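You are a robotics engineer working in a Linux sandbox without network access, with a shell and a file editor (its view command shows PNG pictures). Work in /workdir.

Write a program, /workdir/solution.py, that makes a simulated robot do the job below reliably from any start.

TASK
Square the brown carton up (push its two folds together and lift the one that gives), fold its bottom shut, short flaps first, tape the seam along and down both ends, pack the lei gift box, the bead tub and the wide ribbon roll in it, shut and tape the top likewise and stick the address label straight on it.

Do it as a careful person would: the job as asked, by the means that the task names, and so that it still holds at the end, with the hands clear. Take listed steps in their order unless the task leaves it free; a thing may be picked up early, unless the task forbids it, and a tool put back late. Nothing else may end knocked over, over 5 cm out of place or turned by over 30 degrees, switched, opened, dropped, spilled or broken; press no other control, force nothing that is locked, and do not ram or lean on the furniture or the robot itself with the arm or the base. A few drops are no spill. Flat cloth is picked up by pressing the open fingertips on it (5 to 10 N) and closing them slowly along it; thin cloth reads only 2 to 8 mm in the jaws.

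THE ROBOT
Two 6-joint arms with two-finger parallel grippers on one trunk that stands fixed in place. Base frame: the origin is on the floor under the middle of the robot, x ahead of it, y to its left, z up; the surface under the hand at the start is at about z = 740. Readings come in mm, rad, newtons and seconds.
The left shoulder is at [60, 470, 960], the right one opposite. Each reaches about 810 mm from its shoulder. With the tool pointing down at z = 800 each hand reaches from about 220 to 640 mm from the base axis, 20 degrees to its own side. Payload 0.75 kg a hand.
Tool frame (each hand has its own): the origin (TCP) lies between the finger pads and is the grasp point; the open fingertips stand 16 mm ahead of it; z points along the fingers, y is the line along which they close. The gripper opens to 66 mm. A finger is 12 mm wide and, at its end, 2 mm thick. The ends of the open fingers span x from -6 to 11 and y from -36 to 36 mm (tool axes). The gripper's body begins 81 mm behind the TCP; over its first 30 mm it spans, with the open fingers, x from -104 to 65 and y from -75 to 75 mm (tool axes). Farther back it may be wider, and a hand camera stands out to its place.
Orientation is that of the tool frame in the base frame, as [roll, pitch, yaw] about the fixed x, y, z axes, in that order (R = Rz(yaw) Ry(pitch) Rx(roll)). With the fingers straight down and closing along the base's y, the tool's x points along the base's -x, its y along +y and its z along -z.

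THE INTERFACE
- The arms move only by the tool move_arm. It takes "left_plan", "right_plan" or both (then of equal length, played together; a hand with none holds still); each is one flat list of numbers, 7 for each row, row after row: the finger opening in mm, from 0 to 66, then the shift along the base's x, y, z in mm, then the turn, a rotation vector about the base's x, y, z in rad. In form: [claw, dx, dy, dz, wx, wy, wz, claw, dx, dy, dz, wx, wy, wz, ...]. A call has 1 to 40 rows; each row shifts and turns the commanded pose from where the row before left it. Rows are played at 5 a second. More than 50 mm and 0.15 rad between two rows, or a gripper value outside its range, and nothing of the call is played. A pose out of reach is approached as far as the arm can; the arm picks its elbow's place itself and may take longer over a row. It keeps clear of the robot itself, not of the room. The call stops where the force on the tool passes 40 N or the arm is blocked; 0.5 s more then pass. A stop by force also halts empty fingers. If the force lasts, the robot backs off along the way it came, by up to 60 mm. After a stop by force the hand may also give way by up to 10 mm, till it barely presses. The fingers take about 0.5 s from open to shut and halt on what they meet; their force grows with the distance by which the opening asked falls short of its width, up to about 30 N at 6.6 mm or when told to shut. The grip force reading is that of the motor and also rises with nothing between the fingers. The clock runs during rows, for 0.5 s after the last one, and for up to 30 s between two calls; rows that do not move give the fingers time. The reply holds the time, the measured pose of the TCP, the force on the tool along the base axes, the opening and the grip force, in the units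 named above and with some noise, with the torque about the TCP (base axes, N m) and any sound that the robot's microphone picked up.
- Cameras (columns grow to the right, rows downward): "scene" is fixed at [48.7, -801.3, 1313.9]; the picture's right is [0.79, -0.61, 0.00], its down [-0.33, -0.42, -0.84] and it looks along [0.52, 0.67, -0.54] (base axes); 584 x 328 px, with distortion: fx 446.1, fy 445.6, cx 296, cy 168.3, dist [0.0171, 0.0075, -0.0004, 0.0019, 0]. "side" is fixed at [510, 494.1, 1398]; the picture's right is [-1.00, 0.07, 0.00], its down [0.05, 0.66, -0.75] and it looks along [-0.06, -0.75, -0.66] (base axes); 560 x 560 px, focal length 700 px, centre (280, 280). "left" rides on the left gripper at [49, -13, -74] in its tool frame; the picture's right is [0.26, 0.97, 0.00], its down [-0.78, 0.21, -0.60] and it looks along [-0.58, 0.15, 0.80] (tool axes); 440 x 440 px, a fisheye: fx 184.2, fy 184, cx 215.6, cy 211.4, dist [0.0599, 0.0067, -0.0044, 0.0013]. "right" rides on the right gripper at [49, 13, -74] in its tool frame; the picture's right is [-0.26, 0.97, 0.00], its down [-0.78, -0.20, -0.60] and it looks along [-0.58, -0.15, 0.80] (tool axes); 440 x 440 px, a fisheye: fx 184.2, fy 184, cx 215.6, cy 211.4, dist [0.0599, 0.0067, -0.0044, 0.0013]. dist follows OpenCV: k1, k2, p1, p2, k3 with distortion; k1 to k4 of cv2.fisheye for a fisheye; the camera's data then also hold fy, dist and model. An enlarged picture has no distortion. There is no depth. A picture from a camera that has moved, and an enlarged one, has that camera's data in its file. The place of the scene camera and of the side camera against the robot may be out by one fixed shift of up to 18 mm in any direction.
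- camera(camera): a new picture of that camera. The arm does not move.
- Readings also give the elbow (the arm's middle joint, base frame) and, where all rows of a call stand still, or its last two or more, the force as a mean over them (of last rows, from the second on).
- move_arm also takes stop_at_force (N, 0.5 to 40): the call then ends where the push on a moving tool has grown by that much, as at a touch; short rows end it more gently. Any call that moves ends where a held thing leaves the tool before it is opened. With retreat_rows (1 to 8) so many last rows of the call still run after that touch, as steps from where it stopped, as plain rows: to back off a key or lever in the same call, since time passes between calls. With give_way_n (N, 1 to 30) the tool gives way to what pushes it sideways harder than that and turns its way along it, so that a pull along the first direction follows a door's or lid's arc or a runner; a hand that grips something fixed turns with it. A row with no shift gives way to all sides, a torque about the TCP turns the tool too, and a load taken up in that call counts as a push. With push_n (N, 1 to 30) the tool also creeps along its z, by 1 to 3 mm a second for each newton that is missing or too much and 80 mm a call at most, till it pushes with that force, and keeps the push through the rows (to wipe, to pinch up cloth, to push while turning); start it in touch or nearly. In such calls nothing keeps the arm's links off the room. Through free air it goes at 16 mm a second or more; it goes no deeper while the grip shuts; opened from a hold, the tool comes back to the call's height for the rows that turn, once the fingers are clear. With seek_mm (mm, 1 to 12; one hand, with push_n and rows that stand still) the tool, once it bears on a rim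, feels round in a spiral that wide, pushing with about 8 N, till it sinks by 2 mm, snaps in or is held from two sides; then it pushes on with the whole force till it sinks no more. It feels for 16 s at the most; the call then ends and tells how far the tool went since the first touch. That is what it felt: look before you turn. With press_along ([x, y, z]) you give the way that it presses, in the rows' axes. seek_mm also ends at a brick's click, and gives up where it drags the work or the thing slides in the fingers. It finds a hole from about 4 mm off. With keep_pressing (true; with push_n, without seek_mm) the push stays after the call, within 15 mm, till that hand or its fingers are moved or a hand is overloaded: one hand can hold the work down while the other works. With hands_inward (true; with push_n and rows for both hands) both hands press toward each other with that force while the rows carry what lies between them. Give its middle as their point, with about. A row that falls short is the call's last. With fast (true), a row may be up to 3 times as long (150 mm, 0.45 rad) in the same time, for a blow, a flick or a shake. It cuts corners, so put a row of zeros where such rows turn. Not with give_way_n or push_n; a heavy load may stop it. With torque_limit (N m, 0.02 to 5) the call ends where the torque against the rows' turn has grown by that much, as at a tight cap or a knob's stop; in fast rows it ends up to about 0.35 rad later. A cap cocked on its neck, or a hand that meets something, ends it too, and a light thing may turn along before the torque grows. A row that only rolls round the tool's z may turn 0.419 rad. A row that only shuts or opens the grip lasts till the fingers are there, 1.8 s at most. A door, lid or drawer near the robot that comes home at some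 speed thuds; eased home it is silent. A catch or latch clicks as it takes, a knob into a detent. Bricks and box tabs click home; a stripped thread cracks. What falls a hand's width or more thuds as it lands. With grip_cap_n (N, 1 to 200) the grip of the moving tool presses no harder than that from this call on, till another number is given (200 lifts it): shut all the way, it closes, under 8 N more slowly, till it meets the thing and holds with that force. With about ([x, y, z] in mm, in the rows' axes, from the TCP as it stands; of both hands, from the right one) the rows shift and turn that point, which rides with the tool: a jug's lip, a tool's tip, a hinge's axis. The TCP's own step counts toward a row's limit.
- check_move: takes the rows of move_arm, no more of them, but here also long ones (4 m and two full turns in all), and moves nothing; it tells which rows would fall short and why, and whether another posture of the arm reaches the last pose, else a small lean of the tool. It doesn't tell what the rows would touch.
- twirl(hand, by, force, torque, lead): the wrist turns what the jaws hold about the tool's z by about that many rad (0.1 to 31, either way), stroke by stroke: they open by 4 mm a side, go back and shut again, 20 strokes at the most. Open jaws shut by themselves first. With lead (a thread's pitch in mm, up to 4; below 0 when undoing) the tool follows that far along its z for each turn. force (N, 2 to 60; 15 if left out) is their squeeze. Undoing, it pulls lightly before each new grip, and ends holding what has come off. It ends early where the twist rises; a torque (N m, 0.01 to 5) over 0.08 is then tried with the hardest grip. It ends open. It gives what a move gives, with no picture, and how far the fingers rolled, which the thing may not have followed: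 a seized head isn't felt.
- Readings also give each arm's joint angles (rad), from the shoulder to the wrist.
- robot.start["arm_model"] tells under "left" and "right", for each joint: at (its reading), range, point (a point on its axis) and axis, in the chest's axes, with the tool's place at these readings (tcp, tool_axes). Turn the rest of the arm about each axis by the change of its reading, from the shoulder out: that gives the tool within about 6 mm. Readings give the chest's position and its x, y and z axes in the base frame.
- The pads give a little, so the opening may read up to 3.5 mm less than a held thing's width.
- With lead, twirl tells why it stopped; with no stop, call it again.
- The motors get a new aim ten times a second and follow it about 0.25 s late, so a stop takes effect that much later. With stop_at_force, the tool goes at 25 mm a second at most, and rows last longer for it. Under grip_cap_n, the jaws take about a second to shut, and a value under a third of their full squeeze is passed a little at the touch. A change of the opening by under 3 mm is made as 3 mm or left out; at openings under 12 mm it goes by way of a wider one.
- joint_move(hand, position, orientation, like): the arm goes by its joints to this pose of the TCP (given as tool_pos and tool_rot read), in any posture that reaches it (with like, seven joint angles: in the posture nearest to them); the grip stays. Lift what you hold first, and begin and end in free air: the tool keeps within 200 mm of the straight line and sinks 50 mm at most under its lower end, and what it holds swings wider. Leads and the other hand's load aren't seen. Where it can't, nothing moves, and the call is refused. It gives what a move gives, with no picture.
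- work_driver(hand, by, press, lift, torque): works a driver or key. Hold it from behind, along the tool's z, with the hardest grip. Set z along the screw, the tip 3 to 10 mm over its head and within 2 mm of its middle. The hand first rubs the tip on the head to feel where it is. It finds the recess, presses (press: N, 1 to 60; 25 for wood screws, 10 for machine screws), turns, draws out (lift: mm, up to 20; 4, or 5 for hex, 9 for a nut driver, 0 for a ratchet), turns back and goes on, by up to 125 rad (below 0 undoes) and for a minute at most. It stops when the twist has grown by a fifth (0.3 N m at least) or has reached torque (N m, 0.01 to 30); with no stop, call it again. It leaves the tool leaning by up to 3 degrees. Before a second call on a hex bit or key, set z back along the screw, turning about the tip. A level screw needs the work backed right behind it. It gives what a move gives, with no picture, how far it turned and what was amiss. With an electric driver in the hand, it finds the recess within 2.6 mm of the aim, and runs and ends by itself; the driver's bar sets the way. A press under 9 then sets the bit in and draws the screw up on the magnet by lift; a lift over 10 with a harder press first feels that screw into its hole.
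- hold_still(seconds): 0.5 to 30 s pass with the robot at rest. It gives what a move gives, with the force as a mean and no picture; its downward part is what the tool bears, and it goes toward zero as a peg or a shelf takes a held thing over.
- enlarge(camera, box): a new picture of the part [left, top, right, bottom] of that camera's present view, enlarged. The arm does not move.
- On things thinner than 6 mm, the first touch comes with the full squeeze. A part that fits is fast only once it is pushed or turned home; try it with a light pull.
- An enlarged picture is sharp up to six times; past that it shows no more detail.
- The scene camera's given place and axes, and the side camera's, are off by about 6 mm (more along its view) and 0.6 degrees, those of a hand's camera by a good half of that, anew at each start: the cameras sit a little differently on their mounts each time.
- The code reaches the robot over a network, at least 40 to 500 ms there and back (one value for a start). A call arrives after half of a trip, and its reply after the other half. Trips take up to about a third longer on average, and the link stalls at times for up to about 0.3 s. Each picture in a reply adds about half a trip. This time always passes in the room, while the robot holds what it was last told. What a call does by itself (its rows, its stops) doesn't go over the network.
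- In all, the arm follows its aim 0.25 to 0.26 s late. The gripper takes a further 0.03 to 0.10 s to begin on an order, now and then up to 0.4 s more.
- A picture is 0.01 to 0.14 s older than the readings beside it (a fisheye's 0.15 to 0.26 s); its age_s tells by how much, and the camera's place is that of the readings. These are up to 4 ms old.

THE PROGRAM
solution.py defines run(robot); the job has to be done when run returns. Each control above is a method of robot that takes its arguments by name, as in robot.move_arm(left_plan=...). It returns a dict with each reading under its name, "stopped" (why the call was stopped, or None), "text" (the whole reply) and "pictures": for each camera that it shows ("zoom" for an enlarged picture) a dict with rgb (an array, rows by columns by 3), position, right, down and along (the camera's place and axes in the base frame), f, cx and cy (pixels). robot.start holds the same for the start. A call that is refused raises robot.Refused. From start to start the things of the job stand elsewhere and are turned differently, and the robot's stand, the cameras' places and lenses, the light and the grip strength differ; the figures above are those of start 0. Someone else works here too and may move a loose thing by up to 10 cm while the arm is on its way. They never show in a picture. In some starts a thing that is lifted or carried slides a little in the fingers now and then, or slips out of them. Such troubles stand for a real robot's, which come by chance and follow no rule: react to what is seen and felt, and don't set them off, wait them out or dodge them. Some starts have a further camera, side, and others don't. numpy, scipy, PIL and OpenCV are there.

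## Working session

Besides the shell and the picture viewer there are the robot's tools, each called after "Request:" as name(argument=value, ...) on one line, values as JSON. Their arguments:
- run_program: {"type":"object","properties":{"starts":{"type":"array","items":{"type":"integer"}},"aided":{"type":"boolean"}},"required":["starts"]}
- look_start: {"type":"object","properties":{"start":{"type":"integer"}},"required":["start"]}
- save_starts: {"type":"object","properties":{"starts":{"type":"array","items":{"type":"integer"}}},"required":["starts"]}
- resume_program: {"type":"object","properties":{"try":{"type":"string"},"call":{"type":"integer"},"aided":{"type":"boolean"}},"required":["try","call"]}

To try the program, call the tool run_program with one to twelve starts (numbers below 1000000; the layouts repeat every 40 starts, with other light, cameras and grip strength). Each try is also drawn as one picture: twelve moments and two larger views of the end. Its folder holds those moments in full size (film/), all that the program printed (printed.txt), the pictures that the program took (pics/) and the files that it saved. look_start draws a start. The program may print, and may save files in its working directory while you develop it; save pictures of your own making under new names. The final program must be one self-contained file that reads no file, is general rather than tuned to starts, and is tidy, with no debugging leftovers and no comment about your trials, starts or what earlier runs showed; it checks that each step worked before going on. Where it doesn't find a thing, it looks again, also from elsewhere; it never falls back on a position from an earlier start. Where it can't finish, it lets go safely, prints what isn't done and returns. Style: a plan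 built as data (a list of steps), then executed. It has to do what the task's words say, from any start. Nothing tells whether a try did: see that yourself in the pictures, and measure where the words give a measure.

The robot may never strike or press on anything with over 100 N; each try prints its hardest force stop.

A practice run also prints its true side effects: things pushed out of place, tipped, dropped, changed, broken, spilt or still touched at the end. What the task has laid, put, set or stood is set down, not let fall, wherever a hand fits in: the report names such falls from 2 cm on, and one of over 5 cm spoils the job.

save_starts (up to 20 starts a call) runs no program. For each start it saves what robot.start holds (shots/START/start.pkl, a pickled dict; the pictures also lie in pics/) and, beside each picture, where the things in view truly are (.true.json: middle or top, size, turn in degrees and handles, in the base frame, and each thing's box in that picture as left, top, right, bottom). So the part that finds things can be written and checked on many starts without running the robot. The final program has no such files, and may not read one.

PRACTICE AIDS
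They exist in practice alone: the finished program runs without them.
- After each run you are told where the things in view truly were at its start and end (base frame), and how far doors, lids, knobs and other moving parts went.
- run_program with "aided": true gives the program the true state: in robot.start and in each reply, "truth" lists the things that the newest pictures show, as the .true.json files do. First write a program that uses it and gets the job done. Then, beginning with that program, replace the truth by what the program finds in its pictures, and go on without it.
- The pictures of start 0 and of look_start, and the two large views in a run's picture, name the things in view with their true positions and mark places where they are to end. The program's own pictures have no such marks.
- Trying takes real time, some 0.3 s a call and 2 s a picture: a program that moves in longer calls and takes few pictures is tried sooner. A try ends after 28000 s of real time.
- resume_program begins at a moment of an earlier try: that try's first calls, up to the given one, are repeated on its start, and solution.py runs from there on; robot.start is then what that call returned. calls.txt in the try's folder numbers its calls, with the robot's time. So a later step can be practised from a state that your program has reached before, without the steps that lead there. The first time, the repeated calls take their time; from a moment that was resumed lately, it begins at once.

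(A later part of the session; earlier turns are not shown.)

```bash
cd /workdir && sed -n 1,270p src/f_job.py
```

```text
from d_sight import *

# ---------------------------------------------------------------- the job

TIP = vec(2, 0, 16)                       # the middle of the fingers' ends, in the tool frame
END, SIDE, TOP = 113.2, 78.2, 52.5        # the shut carton's outer faces, from its middle
GRIPPING = 40                             # fingertips that lean farther than this slide on card
OVERBENT = 154                            # a flap keeps about three fifths of the angle it was bent to
LABEL = (114, 76)
SHORT_FLAP = {"left": 3, "right": 1}
# Where the goods go in the carton: all in its middle, where the short flaps pass them when they are creased.
PACKED = {"gift box": vec(0, 0, -29.5), "ribbon roll": vec(0, 31, 9.5), "bead tub": vec(0, -29, 12.5)}


# The roller's strokes: along the carton, up it, the handle's slant, and the push in these two directions.
# It goes round the corners unpressed, since the soft arm would slip off them.
WALL_RUN, TOP_RUN, FREE = END + ROLLER_RADIUS, TOP + ROLLER_RADIUS, (0, 0)
TAPE_START = [
    [(WALL_RUN + 14, TOP - 40, -58, FREE)],
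    [(WALL_RUN, TOP - 40, -58, FREE), (WALL_RUN, TOP - 40, -58, (-7, -1))],
    [(WALL_RUN, TOP - 8, -58, (-7, 0))],
    [(WALL_RUN + 2, TOP - 4, -58, FREE), (WALL_RUN + 1, TOP_RUN + 8, -50, (0, 1))],
    [(END - 22, TOP_RUN + 8, -30, (-1, 0))],
    [(END - 22, TOP_RUN, -20, (-1, -8))],
    [(60, TOP_RUN, -5, (-3, -9))],
    [(30, TOP_RUN, 0, (-3, -9))]]
TAPE_TOP = [
    [(-30, TOP_RUN, 5, (-4, -9))],
    [(-70, TOP_RUN, 10, (-4, -9))],
    [(-END + 10, TOP_RUN, 12, (-4, -8))],
    [(-END + 6, TOP_RUN + 6, 20, (-2, 1)), (-WALL_RUN - 8, TOP_RUN + 3, 64, (-2, 1))],
    [(-WALL_RUN - 8, TOP - 14, 74, (0, -1))]]
TAPE_END = [
    [(-WALL_RUN, TOP - 14, 74, (6, 0))],
    [(-WALL_RUN, TOP - 48, 66, (6, -3))],
    [(-WALL_RUN - 4, TOP - 48, 65, FREE), (-WALL_RUN - 75, TOP - 20, 55, FREE)]]
# Where the left hand may hold meanwhile: its opening, and its places across the carton.
TAPE_RUN = [(66, 0, TAPE_START), (0, (52, 58), TAPE_TOP), (0, (0, 15, 30), TAPE_END)]


def touching(at, R, way, grip=0):
    """The tool pose whose foremost fingertip edge along a way lies on the surface through a point."""
    reach = np.abs(way @ R) @ vec(5, 2 + grip / 2, 0)
    return placed(TIP, at - np.multiply.outer(reach, way), R)


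def moved(aim, shift, grip=None):
    """The same aim at another place, with no push."""
    return Aim(aim.pose.shifted(shift), aim.grip if grip is None else grip, carton=aim.carton, flip=aim.flip)


def each(paths, pick):
    return {hand: pick(path) for hand, path in paths.items()}


class Job:
    def __init__(self, arms, room, eyes):
        self.arms, self.room, self.eyes = arms, room, eyes

    @property
    def carton(self):
        return self.room.carton

    def let_go(self, **aims):
        """Ease the hands' pushes where they are, so that they drag nothing, and draw them back."""
        here = {hand: Aim(self.arms[hand].pose, self.arms[hand].aim.grip) for hand in aims}
        self.arms.move(**{hand: [moved(here[hand], 4 * unit(aim.pose.p - here[hand].pose.p)), aim]
                          for hand, aim in aims.items()}, speed=80)

    # ------------------------------------------------------------ carrying the carton

    def carry_plan(self, x, y, yaw, turn=0):
        start, grip = self.carton, 56
        stages = [start]
        for part in np.linspace(0, 1, 3 + abs(turn) // 15):
            R = rot_z(part * wrap(yaw - start.pose.yaw)) @ start.pose.R @ rot_x(part * turn)
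            pose = Frame(start.pose.p + part * (vec(x, y, 0) - start.pose.p), R)
            stages.append(replace(start, angle=90).set_down(pose, 22))
        stages.append(stages[-1].set_down(stages[-1].pose))

        def path(hand, across, along, roll, tip):
            def on(carton, off=0, force=0):
                inward = carton.pose.way(1 if hand == "left" else -1, 0, 0)
                wall = carton.wall(3 if hand == "left" else 1)
                at = wall(0, -CARD / 2, 0) + carton.pose.way(0, across, along) - off * inward
                R = aimed(inward, carton.pose.R[:, 2]) @ rot_z(roll) @ rot_y(tip)
                return Aim(touching(at, R, inward), grip, force * inward, carton)
            return [on(start, 28)] + [on(carton, 0, 9) for carton in stages] + [on(stages[-1], 28)]

        options = grid((-40, -20, 0, 20, 40), range(-20, 21, 10), range(0, 360, 30), (-9, 0, 9))
        across, along, roll, tip = options
        spread = np.abs([np.sin(np.radians(roll)), np.cos(np.radians(roll))]) * grip / 2
        fits = (abs(across) + spread[0] < 64) & (abs(along) + spread[1] <= 29)
        if abs(start.angle - 90) > 3:
            fits &= spread[0] < 1
        paths = {}
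        for hand in HANDS:
            cost = abs(across) / 400 + abs(along) / 100 + abs(tip) / 120
            paths[hand] = self.room.choose(hand, lambda *o: path(hand, *o), options[:, fits], cost[fits], beside=[],
                                           least=-9)
            fits &= (across == self.room.chosen[0]) & (along == self.room.chosen[1])
        return paths

    def carry(self, x, y, yaw, turn=0):
        """Clamp the carton's ends between both hands and set it down elsewhere, turned about its length."""
        paths = self.carry_plan(x, y, yaw, turn)
        self.room.travel(**each(paths, lambda path: path[0]))
        self.arms.settle(*HANDS)
        self.arms.move(**each(paths, lambda path: [moved(path[1], 0), path[1]]), speed=30, wait=1)
        self.arms.move(**each(paths, lambda path: path[2:-2]), speed=80, turn=30)
        self.arms.move(**each(paths, lambda path: [path[-2], moved(path[-2], 0), path[-1]]), speed=35)
        self.room.carton = paths["left"][-1].carton

    # ------------------------------------------------------------ folding the flaps

    def folded(self, flaps, angle):
        return replace(self.carton, upper=tuple(angle if i in flaps else a for i, a in enumerate(self.carton.upper)))

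    def on_flap(self, i, stages, grip, place, heading, last_heading, tilt, last_tilt, roll):
        """Aims on a flap's outer face, or with forces below zero on its inner one.

        Each stage gives the flap's angle, the distance from its crease, the force and the gap.
        """
        aims, side = [], np.sign(sum(stage[2] for stage in stages))
        for angle, reach, force, gap in stages:
            flap, part = self.carton.flap(i, angle), np.clip(abs(angle) / 60 - 0.5, 0, 1)
            R = lean(bearing(side * self.carton.wall(i).R[:, 1]) + heading + part * (last_heading - heading),
                     tilt + part * (last_tilt - tilt), roll)
            at = flap(0, -side * (CARD / 2 + gap), reach) + self.carton.pose.way(place, 0, 0)
            aims.append(Aim(touching(at, R, side * flap.R[:, 1], grip), grip, force * flap.R[:, 1],
                            self.folded([i], angle)))
        return aims

    def push_short_flaps(self):
        """Both hands push the short flaps in together; their level pads keep the limp tube square."""
        stages = [(0, 52, 0, 20), (0, 52, 0, 0)] + [(a, 52, min(4, a / 8), 0) for a in np.linspace(14, 82, 6)]
        options = grid(0, 0, 0, (92, 86), (80, 72, 64), (0, 180))
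        paths = {hand: self.room.choose(hand, lambda *o: self.on_flap(i, stages, 56, *o), options, options[3] / 300,
                                        beside=[], least=-9) for hand, i in SHORT_FLAP.items()}
        self.room.travel(**each(paths, lambda path: path[0]))
        self.arms.settle(*HANDS)
        self.arms.move(**each(paths, lambda path: path[1:]), speed=45, wait=15)
        self.arms.move(**each(paths, lambda path: [moved(aim, 0) for aim in path[:0:-1]]), speed=80)
        self.room.carton = self.folded((1, 3), 48)

    def crease_short_flaps(self):
        """Each hand straddles an end wall and pinches its flap far enough down that it springs back to level."""
        def path(i, tilt, roll):
            R, aims = lean(bearing(self.carton.wall(i).R[:, 1]), tilt, roll), []
            for angle, grip, force in ((self.carton.upper[i] - 25, 66, 0), (55, 66, 0), (80, 66, 3), (105, 66, 5),
                                       (128, 56, 5), (OVERBENT, 25, 3)):
                at = self.carton.flap(i, angle)(0, -CARD / 2, 43)
                aims.append(Aim(placed(points(TIP[0], np.sign(roll) * grip / 2, TIP[2]), at, R), grip, -force * UP,
                                self.folded([i], angle + 6)))
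            return aims

        options = grid((24, 27, 30), (-90, 90))
        paths = {hand: self.room.choose(hand, lambda *o: path(i, *o), options, beside=[], least=-9)
                 for hand, i in SHORT_FLAP.items()}
        self.room.travel(**each(paths, lambda path: path[0]))
        self.arms.settle(*HANDS)
        self.arms.move(**each(paths, lambda path: path[1:]), speed=35, wait=30)
        self.look()
        self.arms.move(**each(paths, lambda path: [moved(aim, 0) for aim in path[-2::-1]]), speed=50)
        self.room.carton = self.folded((1, 3), 92)

    def bend(self, hand, i, angles, aims):
        """Take a flap through its angles; the soft arm is led only a little ahead of where its tip has got to."""
        crease, way, reached, boost = self.carton.flap(i, 0).inverse(), np.sign(angles[-1] - angles[0]), angles[0], 1
        for _ in range(12):
            ahead = np.abs(angles - reached - 26 * way).argmin()
            self.arms.move(**{hand: replace(aims[ahead], push=boost * aims[ahead].push)}, speed=50, wait=1)
            _, y, z = crease(self.arms[hand].pose(TIP))
            before, reached = reached, bearing(vec(z, y)) + 5 * way
            self.note(None, (reached, np.hypot(y, z)))
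            if way * (angles[-1] - reached) < 10:
                return
            boost = min(boost + 0.3, 2.2) if way * (reached - before) < 6 else 1
        raise Trouble("a flap does not give")

    def pinching(self, carton, i, x, tilt, roll):
        """The aim that has the open fingers round a long flap."""
        return Aim(carton.flap(i) @ placed(TIP, points(x, 0, 32), lean(180, tilt, roll)), 40, carton=carton)

    def slide(self, x, y, yaw):
        """Draw the carton over the table by its near flap."""
        goal = replace(self.carton, pose=Frame((x, y, self.carton.pose.p[2]), rot_z(yaw)))

        def path(*option):
            first, last = (self.pinching(carton, 0, *option) for carton in (self.carton, goal))
            return [moved(first, 70 * UP), first, last, moved(last, 70 * UP)]

        over, first, last, away = self.room.choose("right", path, grid(0, (10, 15, 20, 25), (0, 180)), least=-9)
        self.room.travel(right=over)
        self.arms.settle("right")
        self.arms.move(right=first, speed=70)
        self.arms.squeeze("right", 15)
        self.arms.move(right=[moved(first, 3 * UP, 0), moved(last, 3 * UP, 0), moved(last, 0, 0)], speed=60, turn=25)
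        self.arms.move(right=[last, last, last, away])
        self.room.carton = goal

    def open_far_flap(self):
        """Bend the far flap out, so that a hand fits into the carton."""
        room, arms = self.room, self.arms

        def path(*option):
            aim = self.pinching(self.carton, 0, *option)
            return [moved(aim, 70 * UP), aim]

        options = grid(-10, (15, 20, 25), (0, 180))
        over, pinch = room.choose("right", path, options, beside=[], least=-9)
        angles = np.linspace(0, -88, 12)
        stages = [(0, 100, 0, 14), (0, 60, 0, 14)] + [(a, 60, -6, 0) for a in angles]
        options = grid((-50, -35, -20), range(-90, -14, 15), range(-90, -14, 15), (20, 30, 40, 50), (20, 30, GRIPPING),
                       range(0, 360, 30))
        left = room.choose("left", lambda *o: self.on_flap(2, stages, 0, *o), options,
                           abs(options[1] - options[2]) / 200 - options[0] / 200, [pinch], least=-9)
        room.travel(left=left[0], right=over)
        arms.settle(*HANDS)
        arms.move(left=left[1], right=pinch, speed=70)
        arms.squeeze("right", 15)
        arms.move(left=moved(left[2], 0), right=replace(pinch, grip=0, push=self.carton.pose.way(0, -2, -5)), speed=45)
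        self.bend("left", 2, angles, left[2:])
        arms.move(left=left[-1], wait=25)
        self.note()
        arms.move(left=moved(left[-1], 0), right=moved(pinch, 0, 0))
        self.let_go(left=moved(left[-1], self.carton.pose.way(-10, -25, 95)))
        arms.move(right=[pinch, pinch, pinch, over])
        room.carton = self.folded([2], -52)

    def raise_far_flap(self):
        """Pinch the far flap to turn it up again; a push from beneath would tip the carton."""
        def path(*option):
            aims = [self.pinching(self.folded([2], a), 2, *option) for a in np.linspace(self.carton.upper[2], 30, 6)]
            first, last = (moved(aim, aim.carton.flap(2).way(20, 0, 64)) for aim in (aims[0], aims[-2]))
            return [first] + aims + [last]

        aims = self.room.choose("left", path, grid((30, 50), range(20, 51, 5), (0, 180)), least=-9)
        self.room.travel(left=aims[0])
        self.arms.settle("left")
        self.arms.move(left=aims[1], speed=70)
        self.arms.squeeze("left")
        self.note()
        self.arms.move(left=[replace(aim, grip=0, push=-3 * UP) for aim in aims[1:-1]], speed=50, turn=25, wait=10)
        self.note()
        self.arms.move(left=[moved(aims[-3], 0, 0)] + [aims[-3]] * 4 + [aims[-1]], speed=80)
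        self.room.carton = aims[-1].carton

    def fold_long_flaps(self):
        """The right hand backs the carton while the left shuts the far flap, then the left holds it down."""
        room, arms, nearer = self.room, self.arms, -self.carton.pose.R[:, 1]
        options = grid(-45, 0, 0, range(30, 80, 10), 0, 0)
        backing = room.choose("right", lambda *o: self.on_flap(0, [(0, -6, 0, 18), (0, -6, 1, 0)], 60, *o),
                              options, options[3] / 50, beside=[], least=-9)
        angles = np.linspace(self.carton.upper[2], 90, 12)
        far = [(angles[0], 50, 0, 18)] + [(a, 50 + max(0, 6 - abs(a - 40) / 7), 5.5, 0) for a in angles]
        far += [(90, 50, 18, 0)]
        options = grid(-45, range(0, 76, 15), (45, 60, 75), range(30, 61, 10), (30, 35, GRIPPING), range(0, 360, 20))
        left = room.choose("left", lambda *o: self.on_flap(2, far, 0, *o), options, (options[1] + options[4]) / 300,
                           backing[1:], least=-9)
        room.travel(left=left[0], right=backing[0])
        arms.settle(*HANDS)
        arms.move(left=moved(left[1], 0), right=backing[1], speed=45)
        self.bend("left", 2, angles, left[1:])
        arms.move(left=left[-2:], right=moved(backing[1], 0), speed=45)
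        room.carton = self.folded([2], 90)
        self.note()
        near = [(0, 20, 0, 12), (0, 66, 0, 12), (0, 66, 1, 0)] + [(a, 66 - a / 5, 3.5, 0) for a in range(15, 91, 15)]
        options = grid((-40, -20, 0, 20), 0, 0, range(20, 80, 10), range(0, 70, 10), 0)
        right = room.choose("right", lambda *o: self.on_flap(0, near, 60, *o), options, options[0] / 200,
```

```bash
cd /workdir && sed -n 270,500p src/f_job.py
```

```text
        right = room.choose("right", lambda *o: self.on_flap(0, near, 60, *o), options, options[0] / 200,
                            flips=[backing[0].flip], least=-9)
        arms.move(right=backing[0], speed=45)
        arms.move(right=right, left=[replace(left[-1], push=left[-1].push - aim.push * (1, 1, 0)) for aim in right],
                  speed=45)
        arms.robot.hold_still(seconds=5)
        self.note()
        self.let_go(left=moved(left[-1], self.carton.pose.way(-20, 5, 55)),
                    right=moved(right[-1], 15 * nearer + 60 * UP))
        room.carton = self.folded((0, 2), 52)

    # ------------------------------------------------------------ packing

    def holding(self, item, at, heading, tilt, offset, roll):
        """Aims over and round an item that stands at a place, with its length along a heading."""
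        grasp = placed(vec(2, 0, 6), points(offset, 0, item.size[2] / 2 - 12), lean(0, tilt, roll))
        aim = Aim(Frame(at, rot_z(heading)) @ grasp, 66)
        return [moved(aim, 60 * UP), aim]

    def plan_transfer(self, hand, name, item, goal, tilts, offsets):
        """The heading, tilt, offset and roll with which a hand can take an item and set it at a goal."""
        def path(heading, *hold):
            return self.holding(item, item.pose.p, heading, *hold) + self.holding(item, goal.p, goal.yaw, *hold)

        options = grid(item.pose.yaw + np.arange(0, 360, 15 if item.round else 180), tilts, offsets, (0, 180))
        self.room.choose(hand, path, options, abs(options[1]) / 200 + abs(options[2]) / 100, beside=[],
                         without=(name,), least=-6, flips=[1])
        return self.room.chosen

    def transfer(self, hand, name, goal, plan, height):
        """Take an item and let it down from a height to where goal() says."""
        room, arms, arm, (heading, *hold) = self.room, self.arms, self.arms[hand], plan
        item = room.things[name][0]
        room.travel(**{hand: self.holding(item, item.pose.p, heading, *hold)[0]})
        item = self.eyes.find_item(name, hand)
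        heading += 0 if item.round else wrap(item.pose.yaw - heading, 180)
        over, grasp = self.holding(item, item.pose.p, heading, *hold)
        arms.move(**{hand: moved(grasp, 30 * UP)}, speed=80)
        arms.settle(hand)
        arms.move(**{hand: grasp}, speed=50)
        if abs(arms.squeeze(hand, 8) - item.size[1]) > 6:
            raise Trouble(f"the {name} is not in the fingers")
        in_hand, reach = grasp.pose.inverse() @ item.pose, (item.size[0] - item.size[1]) / 2
        arm.cargo, arm.holds = np.array([(*in_hand(x, 0, 0), 28) for x in (-reach, 0, reach)]), item.size[1]
        del room.things[name]
        arms.move(**{hand: moved(over, 0, 0)}, speed=80)
        self.note()
        room.travel(**{hand: moved(self.holding(item, goal().p, goal().yaw, *hold)[1], height * UP, 0)})
        pose = goal()
        place = self.holding(item, pose.p, pose.yaw, *hold)[1]
        arms.move(**{hand: moved(place, (height - 12) * UP, 0)}, speed=80)
        arms.settle(hand)
        arms.move(**{hand: moved(place, 12 * UP, 0)}, speed=80)
        arms.settle(hand)
        arms.move(**{hand: moved(place, 0, 0)}, speed=30)
        self.note()
        arm.empty()
        arms.move(**{hand: [place] * 4 + [moved(place, height * UP)]})
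        room.things[name] = [replace(item, pose=pose)]

    def in_carton(self, name):
        return self.carton.pose @ Frame(PACKED[name], rot_z(90))

    def plan_packing(self, name, item):
        return self.plan_transfer("right", name, item, self.in_carton(name), range(-24, 17, 4),
                                  0 if item.round else (0, 10, 20))

    def ferry(self, name):
        """Where the right hand cannot take an item, the left sets it down where both reach."""
        item = self.room.things[name][0]
        try:
            return self.plan_packing(name, item)
        except Trouble:
            pass
        x, y, yaw = grid(range(300, 461, 20), range(-80, 101, 20), -60 if item.round else range(-180, -29, 15))
        spots = Frame(points(x, y, TABLE_Z + item.size[2] / 2), rot_z(yaw))
        reach = (item.size[0] - item.size[1]) / 2
        balls = np.stack([np.c_[spots(along, 0, 0), np.full(len(x), 30)] for along in (-reach, 0, reach)])
        free = np.minimum(distances(balls, self.room.blocks(without=(name, "table"))),
                          self.room.edge.inverse()(balls[..., :3])[..., 0] - 30).min(0)
        far = np.max([length(spots.p - shoulder) for shoulder in SHOULDER.values()], 0)
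        merit = np.minimum(free, 60) - far - abs(yaw + 90) / 3
        for i in [i for i in np.argsort(-merit) if free[i] > 14][:40]:
            spot = Frame(spots.p[i], spots.R[i])
            try:
                self.plan_packing(name, replace(item, pose=spot))
                plan = self.plan_transfer("left", name, item, spot, range(0, 31, 10), 0)
            except Trouble:
                continue
            self.park("right")
            return self.transfer("left", name, lambda: spot, plan, 60)
        raise Trouble(f"there is no free place to pass the {name} on")

    def pack(self, name):
        plan = self.plan_packing(name, self.room.things[name][0])
        self.park("left")
        self.transfer("right", name, lambda: self.in_carton(name), plan, 172 - PACKED[name][2])

    def park(self, hand):
        side = np.sign(SHOULDER[hand][1])
        self.room.travel(**{hand: Aim(Frame((370, side * 330, 1000), lean(-side * 25, 0)), 66)})

    # ------------------------------------------------------------ taping

    def gun_grasp(self, gun):
        """Aims high over the gun's handle, just over it, and round it."""
        def path(turn):
            grasp = Aim(Frame(gun(GUN_GRIP), lean(gun.yaw + turn, 0, 180)), 60)
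            return [moved(grasp, 190 * UP), moved(grasp, 55 * UP), grasp]

        turns = grid(range(-14, 15))
        return self.room.choose("right", path, turns, abs(turns[0]) / 5, without=("gun",))

    def take_gun(self):
        """Lift the gun with a light grip, so that it swivels nose down till its handle rests on the hand."""
        self.gun_home = self.eyes.find_gun()
        high, over, grasp = self.gun_grasp(self.gun_home)
        self.gun_taken = grasp
        self.room.travel(right=over)
        self.arms.settle("right")
        self.arms.move(right=grasp, speed=60)
        self.arms.squeeze("right", 12)
        self.room.things.pop("gun", None)
        self.hold_gun(placed(GUN_GRIP, vec(10, 0, 4), rot_y(-49) @ np.diag([1, -1, -1])))
        self.arms.move(right=moved(high, 0, 0), speed=70, wait=2)
        self.arms.squeeze("right")

    def hold_gun(self, in_hand):
        right, self.gun_in_hand = self.arms["right"], in_hand
        right.contact, right.load, right.load_at = in_hand(ROLLER), GUN_WEIGHT, in_hand(GUN_ROLL)
        right.cargo, right.holds = np.column_stack([in_hand(GUN_BALLS[:, :3]), GUN_BALLS[:, 3]]), HANDLE_WIDTH

    def return_gun(self):
        """Let the gun down nose first, so that it swivels back to level in the fingers."""
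        right, gun = self.arms["right"], self.gun_home
        grasp = moved(self.gun_taken, 0, 0)
        self.room.travel(right=moved(grasp, 190 * UP))
        self.arms.move(right=moved(grasp, 30 * UP), speed=70)
        right.empty()
        self.arms.move(right=grasp, speed=30)
        self.arms.move(right=[Aim(grip=60), Aim(), Aim(), Aim(), moved(grasp, 70 * UP, 60)])
        self.room.things["gun"] = gun_blocks(gun)

    def rolling(self, x, z, slant, push=(0, 0)):
        """The aim that has the roller over the seam, with the handle slanting the way that it goes."""
        box = self.carton.pose
        R = box.R @ rot_y(-slant) @ np.array([[0, 1, 0], [0, 0, -1], [-1, 0, 0]])
        gun = placed(ROLLER, box(vec(x, 0, z) + self.lead), R)
        return Aim(gun @ self.gun_in_hand.inverse(), 0, box.way(push[0], -np.hypot(*push) / 6, push[1]))

    def roll(self, strokes, hold):
        """Follow strokes of the roller. What it misses along a push tells where the carton is;
        what it misses where it is free to go is made up for by aiming beyond."""
        right = self.arms["right"]
        for stroke in strokes:
            x, z, _, push = stroke[-1]
            pressed = np.abs((push[0], 0, push[1])) > 4
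            free = ~pressed * vec(1, not pressed.any(), 1)
            for legs in [stroke] + [stroke[-1:]] * 3:
                aims = [self.rolling(*leg) for leg in legs]
                self.arms.move(right=aims, left=[replace(hold, push=hold.push - aim.push * (0.6, 0.6, 0)) for aim in aims],
                               speed=55, turn=28, wait=1)
                self.hold_gun(self.eyes.gun_in_hand(self.gun_in_hand))
                box = self.carton.pose
                miss = vec(x, 0, z) - box.inverse()(right.pose(right.contact))
                self.note(stroke[-1], miss)
                if length(miss * pressed) > 16:
                    raise Trouble("the roller is not on the carton")
                self.lead = self.lead + 0.5 * miss * free
                self.room.carton = replace(self.carton, pose=box.shifted(-box.way(miss * pressed * (1, 0, 0.5))))
                if length(miss * free) < 7 + 4 * pressed.any():
                    break

    def press_top(self, grip, places, strokes):
        """Left-hand aims over and on the carton's top, as near its middle as the gun's strokes allow."""
        box, beside = self.carton.pose, [self.rolling(*leg) for stroke in strokes for leg in stroke]

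        def path(x, y, heading, tilt, roll):
            aim = Aim(touching(box(x, y, TOP), lean(box.yaw + heading, tilt, roll), -UP), grip, -18 * UP,
                      replace(self.carton, upper=(90,) * 4))
            return [moved(aim, 65 * UP if grip else 25 * UP)] + [aim] * len(beside)

        options = grid(range(-85, -24, 10), places, range(-20, 21, 10) if grip else range(-75, 1, 15),
                       range(20, GRIPPING + 1, 10), range(0, 360, 180 if grip else 20))
        x, y, heading = options[:3]
        cost = abs(heading) * grip / 6600 + (y - x) / 100
        return self.room.choose("left", path, options, cost, [beside[0]] + beside, least=-9)[:2]

    def tape(self, first=0):
        """Run tape up one end, along the seam and down the other, while the left hand holds the carton."""
        if not first:
            self.take_gun()
            self.hold_gun(self.eyes.gun_in_hand(self.gun_in_hand))
            self.lead = np.zeros(3)
            self.room.travel(right=self.rolling(WALL_RUN + 40, TOP - 34, -58))
        for grip, places, strokes in TAPE_RUN[first:]:
            over, on = self.press_top(grip, places, strokes)
            self.room.travel(left=over)
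            self.arms.settle("left")
            self.arms.move(left=[replace(on, push=on.push * grip / 200), on], speed=50)
            self.room.carton = on.carton
            self.roll(strokes, on)
            self.let_go(left=over)

    # ------------------------------------------------------------ labelling

    def pinching_label(self, label, tilt, roll, grip=0):
        return Aim(placed(TIP, label(-LABEL[0] / 2 + 14, 0, 0), lean(label.yaw, tilt, roll)), grip)

    def take_label(self):
        """Pinch the end that stands out from the feeder, and draw the label off its backing."""
        label = self.eyes.find_label()

        def path(*option):
            pinch = self.pinching_label(label, *option, 26)
            return [moved(pinch, label.way(-45, 0, 8)), pinch]

        before, pinch = self.room.choose("left", path, grid(64, (90, -90)), without=("label",), least=-9)
        self.label_hold = self.room.chosen
        self.room.travel(left=before)
        self.arms.settle("left")
        self.arms.move(left=pinch, speed=40)
        self.arms.settle("left")
        self.note()
        self.arms.squeeze("left")
        self.note()
        for back, up in ((20, 10), (60, 25), (120, 50)):
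            self.arms.move(left=moved(pinch, label.way(-back, 0, up), 0), speed=40)
            self.note()
```

```bash
cd /workdir && cat dev/lab.py dev/mock.py dev/t_cal.py dev/lay.py; cat runs/109_start0/solution.py
```

```text
"""experiment harness around the real motion layer"""
import sys,pickle,builtins,warnings; sys.path.insert(0,'/workdir/src'); warnings.simplefilter('ignore')
from f_job import *
from PIL import Image
np.set_printoptions(precision=1,suppress=True,linewidth=200)
V=vec
def print(*a):
    with open('log.txt','a') as f: builtins.print(*a,file=f)
class Spy:
    def __init__(s,robot,n=0): s.rb=robot; s.start=robot.start; s.n=n; s.Refused=robot.Refused; s.T={}; s.r=robot.start
    def __getattr__(s,name):
        if name.startswith('__'): raise AttributeError(name)
        def f(**k):
            r=getattr(s.rb,name)(**k); s.n+=1
            if 'truth' in r and r.get('pictures'): s.T={t['name']:t for t in r['truth']}
            if 'left_tool_pos' in r: s.r=r
            for key in r:
                if 'sound' in key: print(s.n,key,r[key])
            return r
        return f
def tipat(p,R,off=(0,0,16)): return Frame(np.asarray(p,float)-R@np.asarray(off,float),R)
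def proj(c,P):
    Q=np.asarray(P,float)-c['position']; x=Q@c['right']; y=Q@c['down']; z=Q@c['along']
    if c.get('model')=='fisheye':
        r=np.hypot(x,y)+1e-9; t=np.arctan2(r,z); k=c['dist']; d=t*(1+k[0]*t**2+k[1]*t**4+k[2]*t**6+k[3]*t**8)/r; x,y=x*d,y*d
    else: x,y=x/z,y/z
    return np.stack([c['cx']+c['f']*x,c['cy']+c.get('fy',c['f'])*y],-1)
def short(T):
    a=' '.join(sorted(''.join(w[0] for w in n.split()[2:][::-1]).replace('fb','B',1).replace('ft','T',1)+'=%.3g'%t['now'] for n,t in T.items() if 'now' in t and (abs(t['now'])>1.5) and 'back wall' not in n))
    return a+' '+' '.join(f"{n[-6:]}{[int(v) for v in T[n]['centre']]} y{T[n]['yaw']:.0f} t{T[n]['tilt']}" for n in ('brown carton',) if n in T)
class X(Arms):
    def __init__(s,robot,frm=None):
        s.k={}; s.quiet=False
        if frm:
            d=pickle.load(open(f'/workdir/runs/{frm[0]}/st_{frm[1]}.pkl','rb')); s.robot=Spy(robot,frm[1]); s.arm=d['arm']; s.k=d['k']; s.robot.r=d['r']; s.robot.T=d['T']
        else: Arms.__init__(s,Spy(robot))
        for c,p in robot.start.get('pictures',{}).items():
            if c in('side','scene'): s.k.setdefault(c,{k:v for k,v in p.items() if k!='rgb'})
    def cal(s,st):
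        y=pickle.load(open(f'/workdir/tmp/cal{st}_off.pkl','rb'))
        for i,h in enumerate(HANDS):
            a=s[h]; a.offset=y[27*i:27*i+6]/1000; a.restart(a.width,0.6)
    @property
    def T(s): return s.robot.T
    def ang(s,n): return np.nan if type(s.robot.rb).__name__=='Mock' else s.T.get('brown carton '+n,{}).get('now',np.nan)
    def play(s,rows,may_stop=False,**o):
        if ismock(s): s.robot.rb.ideal={h:chain(h,s[h].q-s[h].offset)[0] for h in rows}
        try: return Arms.play(s,rows,may_stop,**o)
        except Trouble as e: print('TROUBLE',str(e)[:110]); s.pic('side',truth=True); s.pic('scene'); raise
        finally:
            for h in rows:
                a=s[h]
                with open('track.pkl','ab') as f: pickle.dump((h,a.q,a.slack,a.trim,a.aim.push,a.pose.p,a.pose.R,a.force),f)
                if not s.quiet: print(f"{s.robot.n} t{s.robot.r['time']:.0f} {h[0]} tip{a.pose(0,0,16)} e{a.pose.p-a.aim.pose.p} F{a.force} w{a.width}")
    def squeeze(s,h,f=200): w=Arms.squeeze(s,h,f); return 50 if ismock(s) else w
    def mark(s):
        if hasattr(s,'job'): s.k.update(job={k:v for k,v in s.job.__dict__.items() if k not in('arms','room','eyes','note')},carton=s.job.room.carton,things=s.job.room.things)
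        pickle.dump(dict(arm=s.arm,cmd={h:[a.command.p,a.command.R] for h,a in s.arm.items()},r={k:v for k,v in s.robot.r.items() if k!='pictures'},k=s.k,T=s.T),open(f'st_{s.robot.n}.pkl','wb'))
    def pic(s,cam,box=None,truth=False):
        r=s.robot.enlarge(camera=cam,box=box) if box else s.robot.camera(camera=cam)
        p=list(r['pictures'].values())[0]; n=s.robot.n
        pickle.dump(dict(cam=cam,pic={k:v for k,v in p.items() if k!='rgb'},T=s.T,r={k:v for k,v in s.robot.r.items() if k!='pictures'}),open(f'pic_{n}.pkl','wb'))
        Image.fromarray(p['rgb']).save(f'p{n:03d}_{cam}.png'); s.mark()
        if truth: print(n,'TRUTH',short(s.T))
        return p
    def zoom(s,cam,P,half,truth=True):
        c=s.k.get(cam) or s.robot.camera(camera=cam)['pictures'][cam]
        u,v=proj(c,P); h=c['f']*half/np.linalg.norm(np.asarray(P)-c['position']); w=h*(584/328 if cam=='scene' else 1)
        W,H={'scene':(584,328),'side':(560,560)}.get(cam,(440,440)); u=np.clip(u,w,W-w); v=np.clip(v,h,H-h)
        return s.pic(cam,[max(0,int(u-w)),max(0,int(v-h)),min(W,int(u+w)),min(H,int(v+h))],truth=truth)
def guarded(f):
    def run(robot):
        try: f(robot)
        except Trouble as e:
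            print('ENDED',str(e)[:100])
            if type(robot).__name__=='Mock': raise
    return run

def lying(c,yaw,angle):
    k=Carton(Frame((0,0,0),rot_z(yaw)@rot_x(90)),angle); k.pose=k.pose.shifted(V(c[0],c[1],741.6)-k.wall(0).p); return k
def tblocks(T,edge=250):
    return PLATFORM+[Block(Frame((edge+400,0,720)),(800,2000,40))]+[Block(Frame(t['centre'],rot_z(t['yaw'])),t['size']) for n,t in T.items() if n in('order tray','label feeder','lei gift box','bead tub','wide ribbon roll','address label')]
def corner(R,toward,w=0): return max([(a,b,16) for a in(-3,7) for b in(-2-w/2,2+w/2)],key=lambda k:R@k@np.asarray(toward,float))
import os
GR=V(-43,-17,-4); RO=V(141.5,-50.5,-1)
def boxpose(T,z=None):
    t=T['brown carton']; R=rot_z(t['yaw']); p=V(*t['centre'])+R@V(0,76.6,0)
    return Frame(p,R)
def gpose(x,h='right'):
    g=x.T['red tape gun']; c=V(*g['centre']); d=V(*g['handles'][0])-c; R=x[h].pose.R
    G=Rotation.align_vectors([unit(d),-R[:,1]],[unit([-94.5,-17,0]),[0,1,0]],weights=[10,1])[0].as_matrix()
    tw=np.arange(-12,12,.25); Gs=G@rot_x(tw); k=np.argmin((np.degrees(np.arccos(Gs[:,2,2]))-g['tilt'])**2+((tw-x.k.get('tw',0))/x.k.get('tws',9))**2); G=Gs[k]; x.k.update(tw=tw[k],tws=2)
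    F=Frame(c,G); H=x[h].pose.inverse()@F
    x.k['H']='tw%.0f %s'%(tw[k],H(RO).round())
    return F
def gunat(box,p,ln):
    """gun frame with the roller centre at box point p, moving toward box -x, handle leaning forward by ln"""
    R=box.R@rot_y(-ln)@np.array([[0,1,0],[0,0,-1],[-1,0,0.]])
    return Frame(box(p)-R@RO,R)
def ismock(x): return type(x.robot.rb).__name__=='Mock'

_choose=Room.choose
def choose(self,hand,path,options,*a,**k):
    import time; t=time.time()
    try: o=_choose(self,hand,path,options,*a,**k); return o
    except Trouble: o=None; raise
    finally: say('choose',sys._getframe(1).f_code.co_name,hand,self.chosen,o and o[0].flip,self.margins,'%.1fs'%(time.time()-t))
Room.choose=choose
def say(*a):
    print(*a)
    if os.getcwd()=='/tmp/mock': builtins.print(*a)
def job(x,st=16):
    sys.path.insert(0,'/workdir/dev'); from lay import things
    room=Room(x); T=things(st)
    if st==16: T.update(pickle.load(open('/workdir/runs/044_start16/pic_4.pkl','rb'))['T'])
    room.things['stuff']=tblocks(T)[4:]
    j=Job(x,room,TrueEyes(x)); j.__dict__.update(x.k.get('job',{})); room.carton=x.k.get('carton'); x.job=j
    if 'things' in x.k: room.things=x.k['things']
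    return j
def truecarton(x,j,end='bottom'):
    if ismock(x): return
    T=x.T; up=list(j.carton.upper); P=boxpose(T); names=('front','right','back','left')
    if end=='top':
        t=T['brown carton']; P=Frame(V(*t['centre'])-rot_z(t['yaw'])@V(0,76.6,0),rot_z(t['yaw'])); names=('back','right','front','left')
    for i,n in enumerate(names):
        a=x.ang(f'{n} {end} flap')
        if a==a: up[i]=a
    j.room.carton=replace(j.carton,pose=P,upper=tuple(up)); say('  carton',P.p,P.yaw,up)

class TrueEyes:
    def __init__(s,x): s.x=x
    def find_gun(s):
        x=s.x
        if ismock(x): return x.k['gun']
        for cam in ('right','scene','side'):
            x.robot.camera(camera=cam); t=x.T.get('red tape gun')
            if t: say('gun',t['centre'],t['yaw']); return Frame(t['centre'],rot_z(t['yaw']))
        return x.k['gun']
    def gun_in_hand(s,old):
        x=s.x
        if ismock(x): return old
        x.robot.camera(camera='right'); return x['right'].pose.inverse()@gpose(x)

    def find_label(s):
        b=s.x.job.room.things['label'][0].pose; return Frame(b.p,b.R@rot_z(90))
    def find_item(s,name,cam):
        x=s.x; old=x.job.room.things[name][0]
        if ismock(x): return old
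        x.pic(cam); t=x.T[NAMES[name]]; return replace(old,pose=Frame(t['centre'],rot_z(t['yaw'])))
NAMES={'gift box':'lei gift box','bead tub':'bead tub','ribbon roll':'wide ribbon roll','tray':'order tray','feeder':'label feeder','label':'address label'}
def named(j,st=16):
    from lay import things
    T=things(st); j.room.things.pop('stuff',None)
    for n,m in NAMES.items(): t=T[m]; j.room.things[n]=[Block(Frame(t['centre'],rot_z(t['yaw'])),t['size'],n in('bead tub','ribbon roll'))]
def items(x): return ' '.join(f"{n[:4]}{[int(v) for v in x.T[m]['centre']]}y{x.T[m]['yaw']:.0f}t{x.T[m]['tilt']}" for n,m in NAMES.items() if m in x.T and n not in('tray','feeder'))
"""dry run of solution.py on a kinematic stand-in: catches code errors, reach and joint limits"""
import warnings; warnings.simplefilter("ignore")
import sys,os,pickle,glob,runpy,re
sys.path[:0]=['/workdir/dev','/workdir/src']
from kin import *
src=open('/workdir/solution.py').read()
class Mock:
    class Refused(Exception): pass
    def __init__(s):
        m=re.search(r"X\(robot,\('(\w+)',(\d+)\)",src); st=sys.argv[1] if len(sys.argv)>1 else '37'
        s.start=pickle.load(open(f'/workdir/shots/{st}/start.pkl','rb')); s.pics=s.start['pictures']; s.r=dict(s.start); s.n=0
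        s.T={}
        for f in sorted(glob.glob('/workdir/runs/018_start37/pic_*.pkl')): s.T.update(pickle.load(open(f,'rb'))['T'])
        s.cmd={h:[V(*s.r[h+'_tool_pos']),Rot.from_euler('xyz',s.r[h+'_tool_rot']).as_matrix()] for h in SH}
        if m:
            d=pickle.load(open(f'/workdir/runs/{m[1]}/st_{m[2]}.pkl','rb')); s.r={k:v for k,v in d['r'].items() if 'out of reach' not in k}; s.cmd={h:list(d['cmd'][h][:2]) for h in SH}; s.n=int(m[2])
            for f in sorted(glob.glob(f'/workdir/runs/{m[1]}/pic_*.pkl'),key=lambda f:int(f.split('_')[-1][:-4])):
                if int(f.split('_')[-1][:-4])<=s.n: s.T.update(pickle.load(open(f,'rb'))['T'])
        s.q={h:q6(h,s.r[h+'_joint angles']) for h in SH}
    def move_arm(s,left_plan=None,right_plan=None,**k):
        s.n+=1
        for h,pl in (('left',left_plan),('right',right_plan)):
            if pl is None: continue
            bad=set()
            for row in np.reshape(pl,(-1,7)):
                assert np.linalg.norm(row[1:4])<=50 and np.linalg.norm(row[4:])<=0.15 or k.get('fast')
                c=s.cmd[h]; c[0]=c[0]+row[1:4]; c[1]=Rv(row[4:])@c[1]
                C=[q for q in (ik(h,*c,f) for f in (0,1)) if q is not None]
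                if not C: bad.add('reach'); continue
                q=min(C,key=lambda q:np.abs(q-s.q[h]).sum())
                if np.abs(q-s.q[h]).max()>0.6: bad.add('jump')
                if ((q<LIM[:,0])|(q>LIM[:,1])).any(): bad.add('limit%s'%np.where((q<LIM[:,0])|(q>LIM[:,1]))[0])
                if abs(q[4])<0.15: bad.add('sing')
                s.q[h]=q
            if bad and s.__dict__.setdefault('w',[]).append(1) is None and len(s.w)<7: print('call',s.n,h,bad,np.round(deg(s.q[h])))
            if h in getattr(s,'ideal',{}): c=[s.ideal[h].p,s.ideal[h].R]
            s.r[h+'_tool_pos']=list(c[0]); s.r[h+'_tool_rot']=list(Rot.from_matrix(c[1]).as_euler('xyz')); s.r[h+'_joint angles']=q7(h,s.q[h]); s.r[h+'_width']=row[0]
        s.r['stopped']=None
        for h in SH: s.r[h+'_mean force']=[0,0,0]
        return dict(s.r)
    def joint_move(s,hand,position,orientation,like):
        s.n+=1; h=hand; s.cmd[h]=[V(*position),Rot.from_euler('xyz',orientation).as_matrix()]; s.q[h]=q6(h,like)
        s.r[h+'_tool_pos']=position; s.r[h+'_tool_rot']=orientation; s.r[h+'_joint angles']=like; s.r['stopped']=None; return dict(s.r)
    def check_move(s,**k): s.n+=1; return dict(text="ok")
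    def hold_still(s,**k): s.n+=1; return dict(s.r)
    def camera(s,camera): s.n+=1; return dict(pictures={camera:s.pics[camera]},truth=list(s.T.values()))
    def enlarge(s,camera,box): s.n+=1; return dict(pictures={'zoom':s.pics[camera]},truth=list(s.T.values()))
os.makedirs('/tmp/mock',exist_ok=True); os.chdir('/tmp/mock')
runpy.run_path('/workdir/solution.py')['run'](Mock()); print('mock ok')
import sys,glob,pickle,time; sys.path[:0]=['/workdir/src']
from d_sight import *
from PIL import Image
np.set_printoptions(precision=1,suppress=True,linewidth=200)
for s in (16,37,13):
    d=f'/workdir/runs/044_start{s}'; Vs=[]; arms={}
    for f in sorted(glob.glob(d+'/p[0-9]*.png')):
        n=int(f.split('/p')[-1][:3]); m=pickle.load(open(f'{d}/pic_{n}.pkl','rb'))
        if m['cam'] in HANDS: arms[m['cam']]=a=Arm(m['cam'],m['r']); Vs.append(View(dict(m['pic'],rgb=np.array(Image.open(f))),a))
    y=pickle.load(open(f'/workdir/tmp/cal{s}_off.pkl','rb')); print(s,y[:6],y[27:33])
    for S in (Vs,Vs[:30],Vs[30:]):
        t=time.time(); n=calibrate(arms,S); print('  ',n,*[a.offset*1000 for a in arms.values()],*[a.camera_error.p for a in arms.values()],'%.1fs'%(time.time()-t))
import json,glob,numpy as np
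def things(s):
    T={}
    for f in sorted(glob.glob(f'/workdir/shots/{s}/pics/*.true.json')):
        for t in json.load(open(f))['things']: T[t['name'].replace('order carton','brown carton')]=t
    return T
if __name__=='__main__':
  names=set()
  for s in range(40):
    T=things(s); o=f'{s:2d} '; names|=set(T)
    for n in ('brown carton','order tray','address label','red tape gun'):
        t=T.get(n); o+=(f"{n[-5:]}({t['centre'][0]:.0f},{t['centre'][1]:.0f},{t['yaw']:.0f}) " if t else '- ')
    c=T.get('brown carton',{}).get('centre',[0,0])
    print(o,'dL %.0f dR %.0f'%(np.hypot(c[0]-60,c[1]-470),np.hypot(c[0]-60,c[1]+470)),'S' if glob.glob(f'/workdir/shots/{s}/pics/*side.png') else '')
  print(names)
import sys; sys.path.insert(0,'/workdir/dev')
from lab import *
import lab; Room.choose=lab._choose
@guarded
def run(robot):
    x=X(robot); x.quiet=True; room=Room(x); random=np.random.default_rng(0)
    room.things['unseen']=[Block(Frame((600,0,780)),(820,2000,80)),Block(Frame((790,0,870)),(400,2000,280))]
    def pics(): x.rest(0.5); x.pic('left'); x.pic('right')
    for k in range(20):
        aims={}
        for hand in HANDS:
            side=np.sign(SHOULDER[hand][1])
            options=random.uniform((280,30,870,-180,0,-180),(520,420,1060,180,70,180),(200,6)).T
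            aims[hand]=room.choose(hand,lambda a,b,c,*t:[Aim(Frame(points(a,side*b-110,c),lean(*t)),66)],options,np.arange(200)/1e4,list(aims.values()) or None,flips=[-1 if 7<=k<13 else 1])[0]
        try: room.travel(**aims)
        except Trouble as e: say(k,e); continue
        pics()
    for L,R in (((420,220),(420,-560)),((440,60),(420,-380)),((430,-110),(430,-200))):
        aims={}
        for hand,p in zip(HANDS,(L,R)):
            o=grid(bearing(V(*p,0)-SHOULDER[hand]),range(0,50,5),(0,))
            aims[hand]=room.choose(hand,lambda *t:[Aim(placed(V(20,0,250),V(*p,740),lean(*t)),66)],o,o[1]/100,list(aims.values()) or None,flips=[1])[0]; say(room.chosen,room.margins)
        room.travel(**aims); pics()
    say(x.robot.n,x.robot.r['time'])
```

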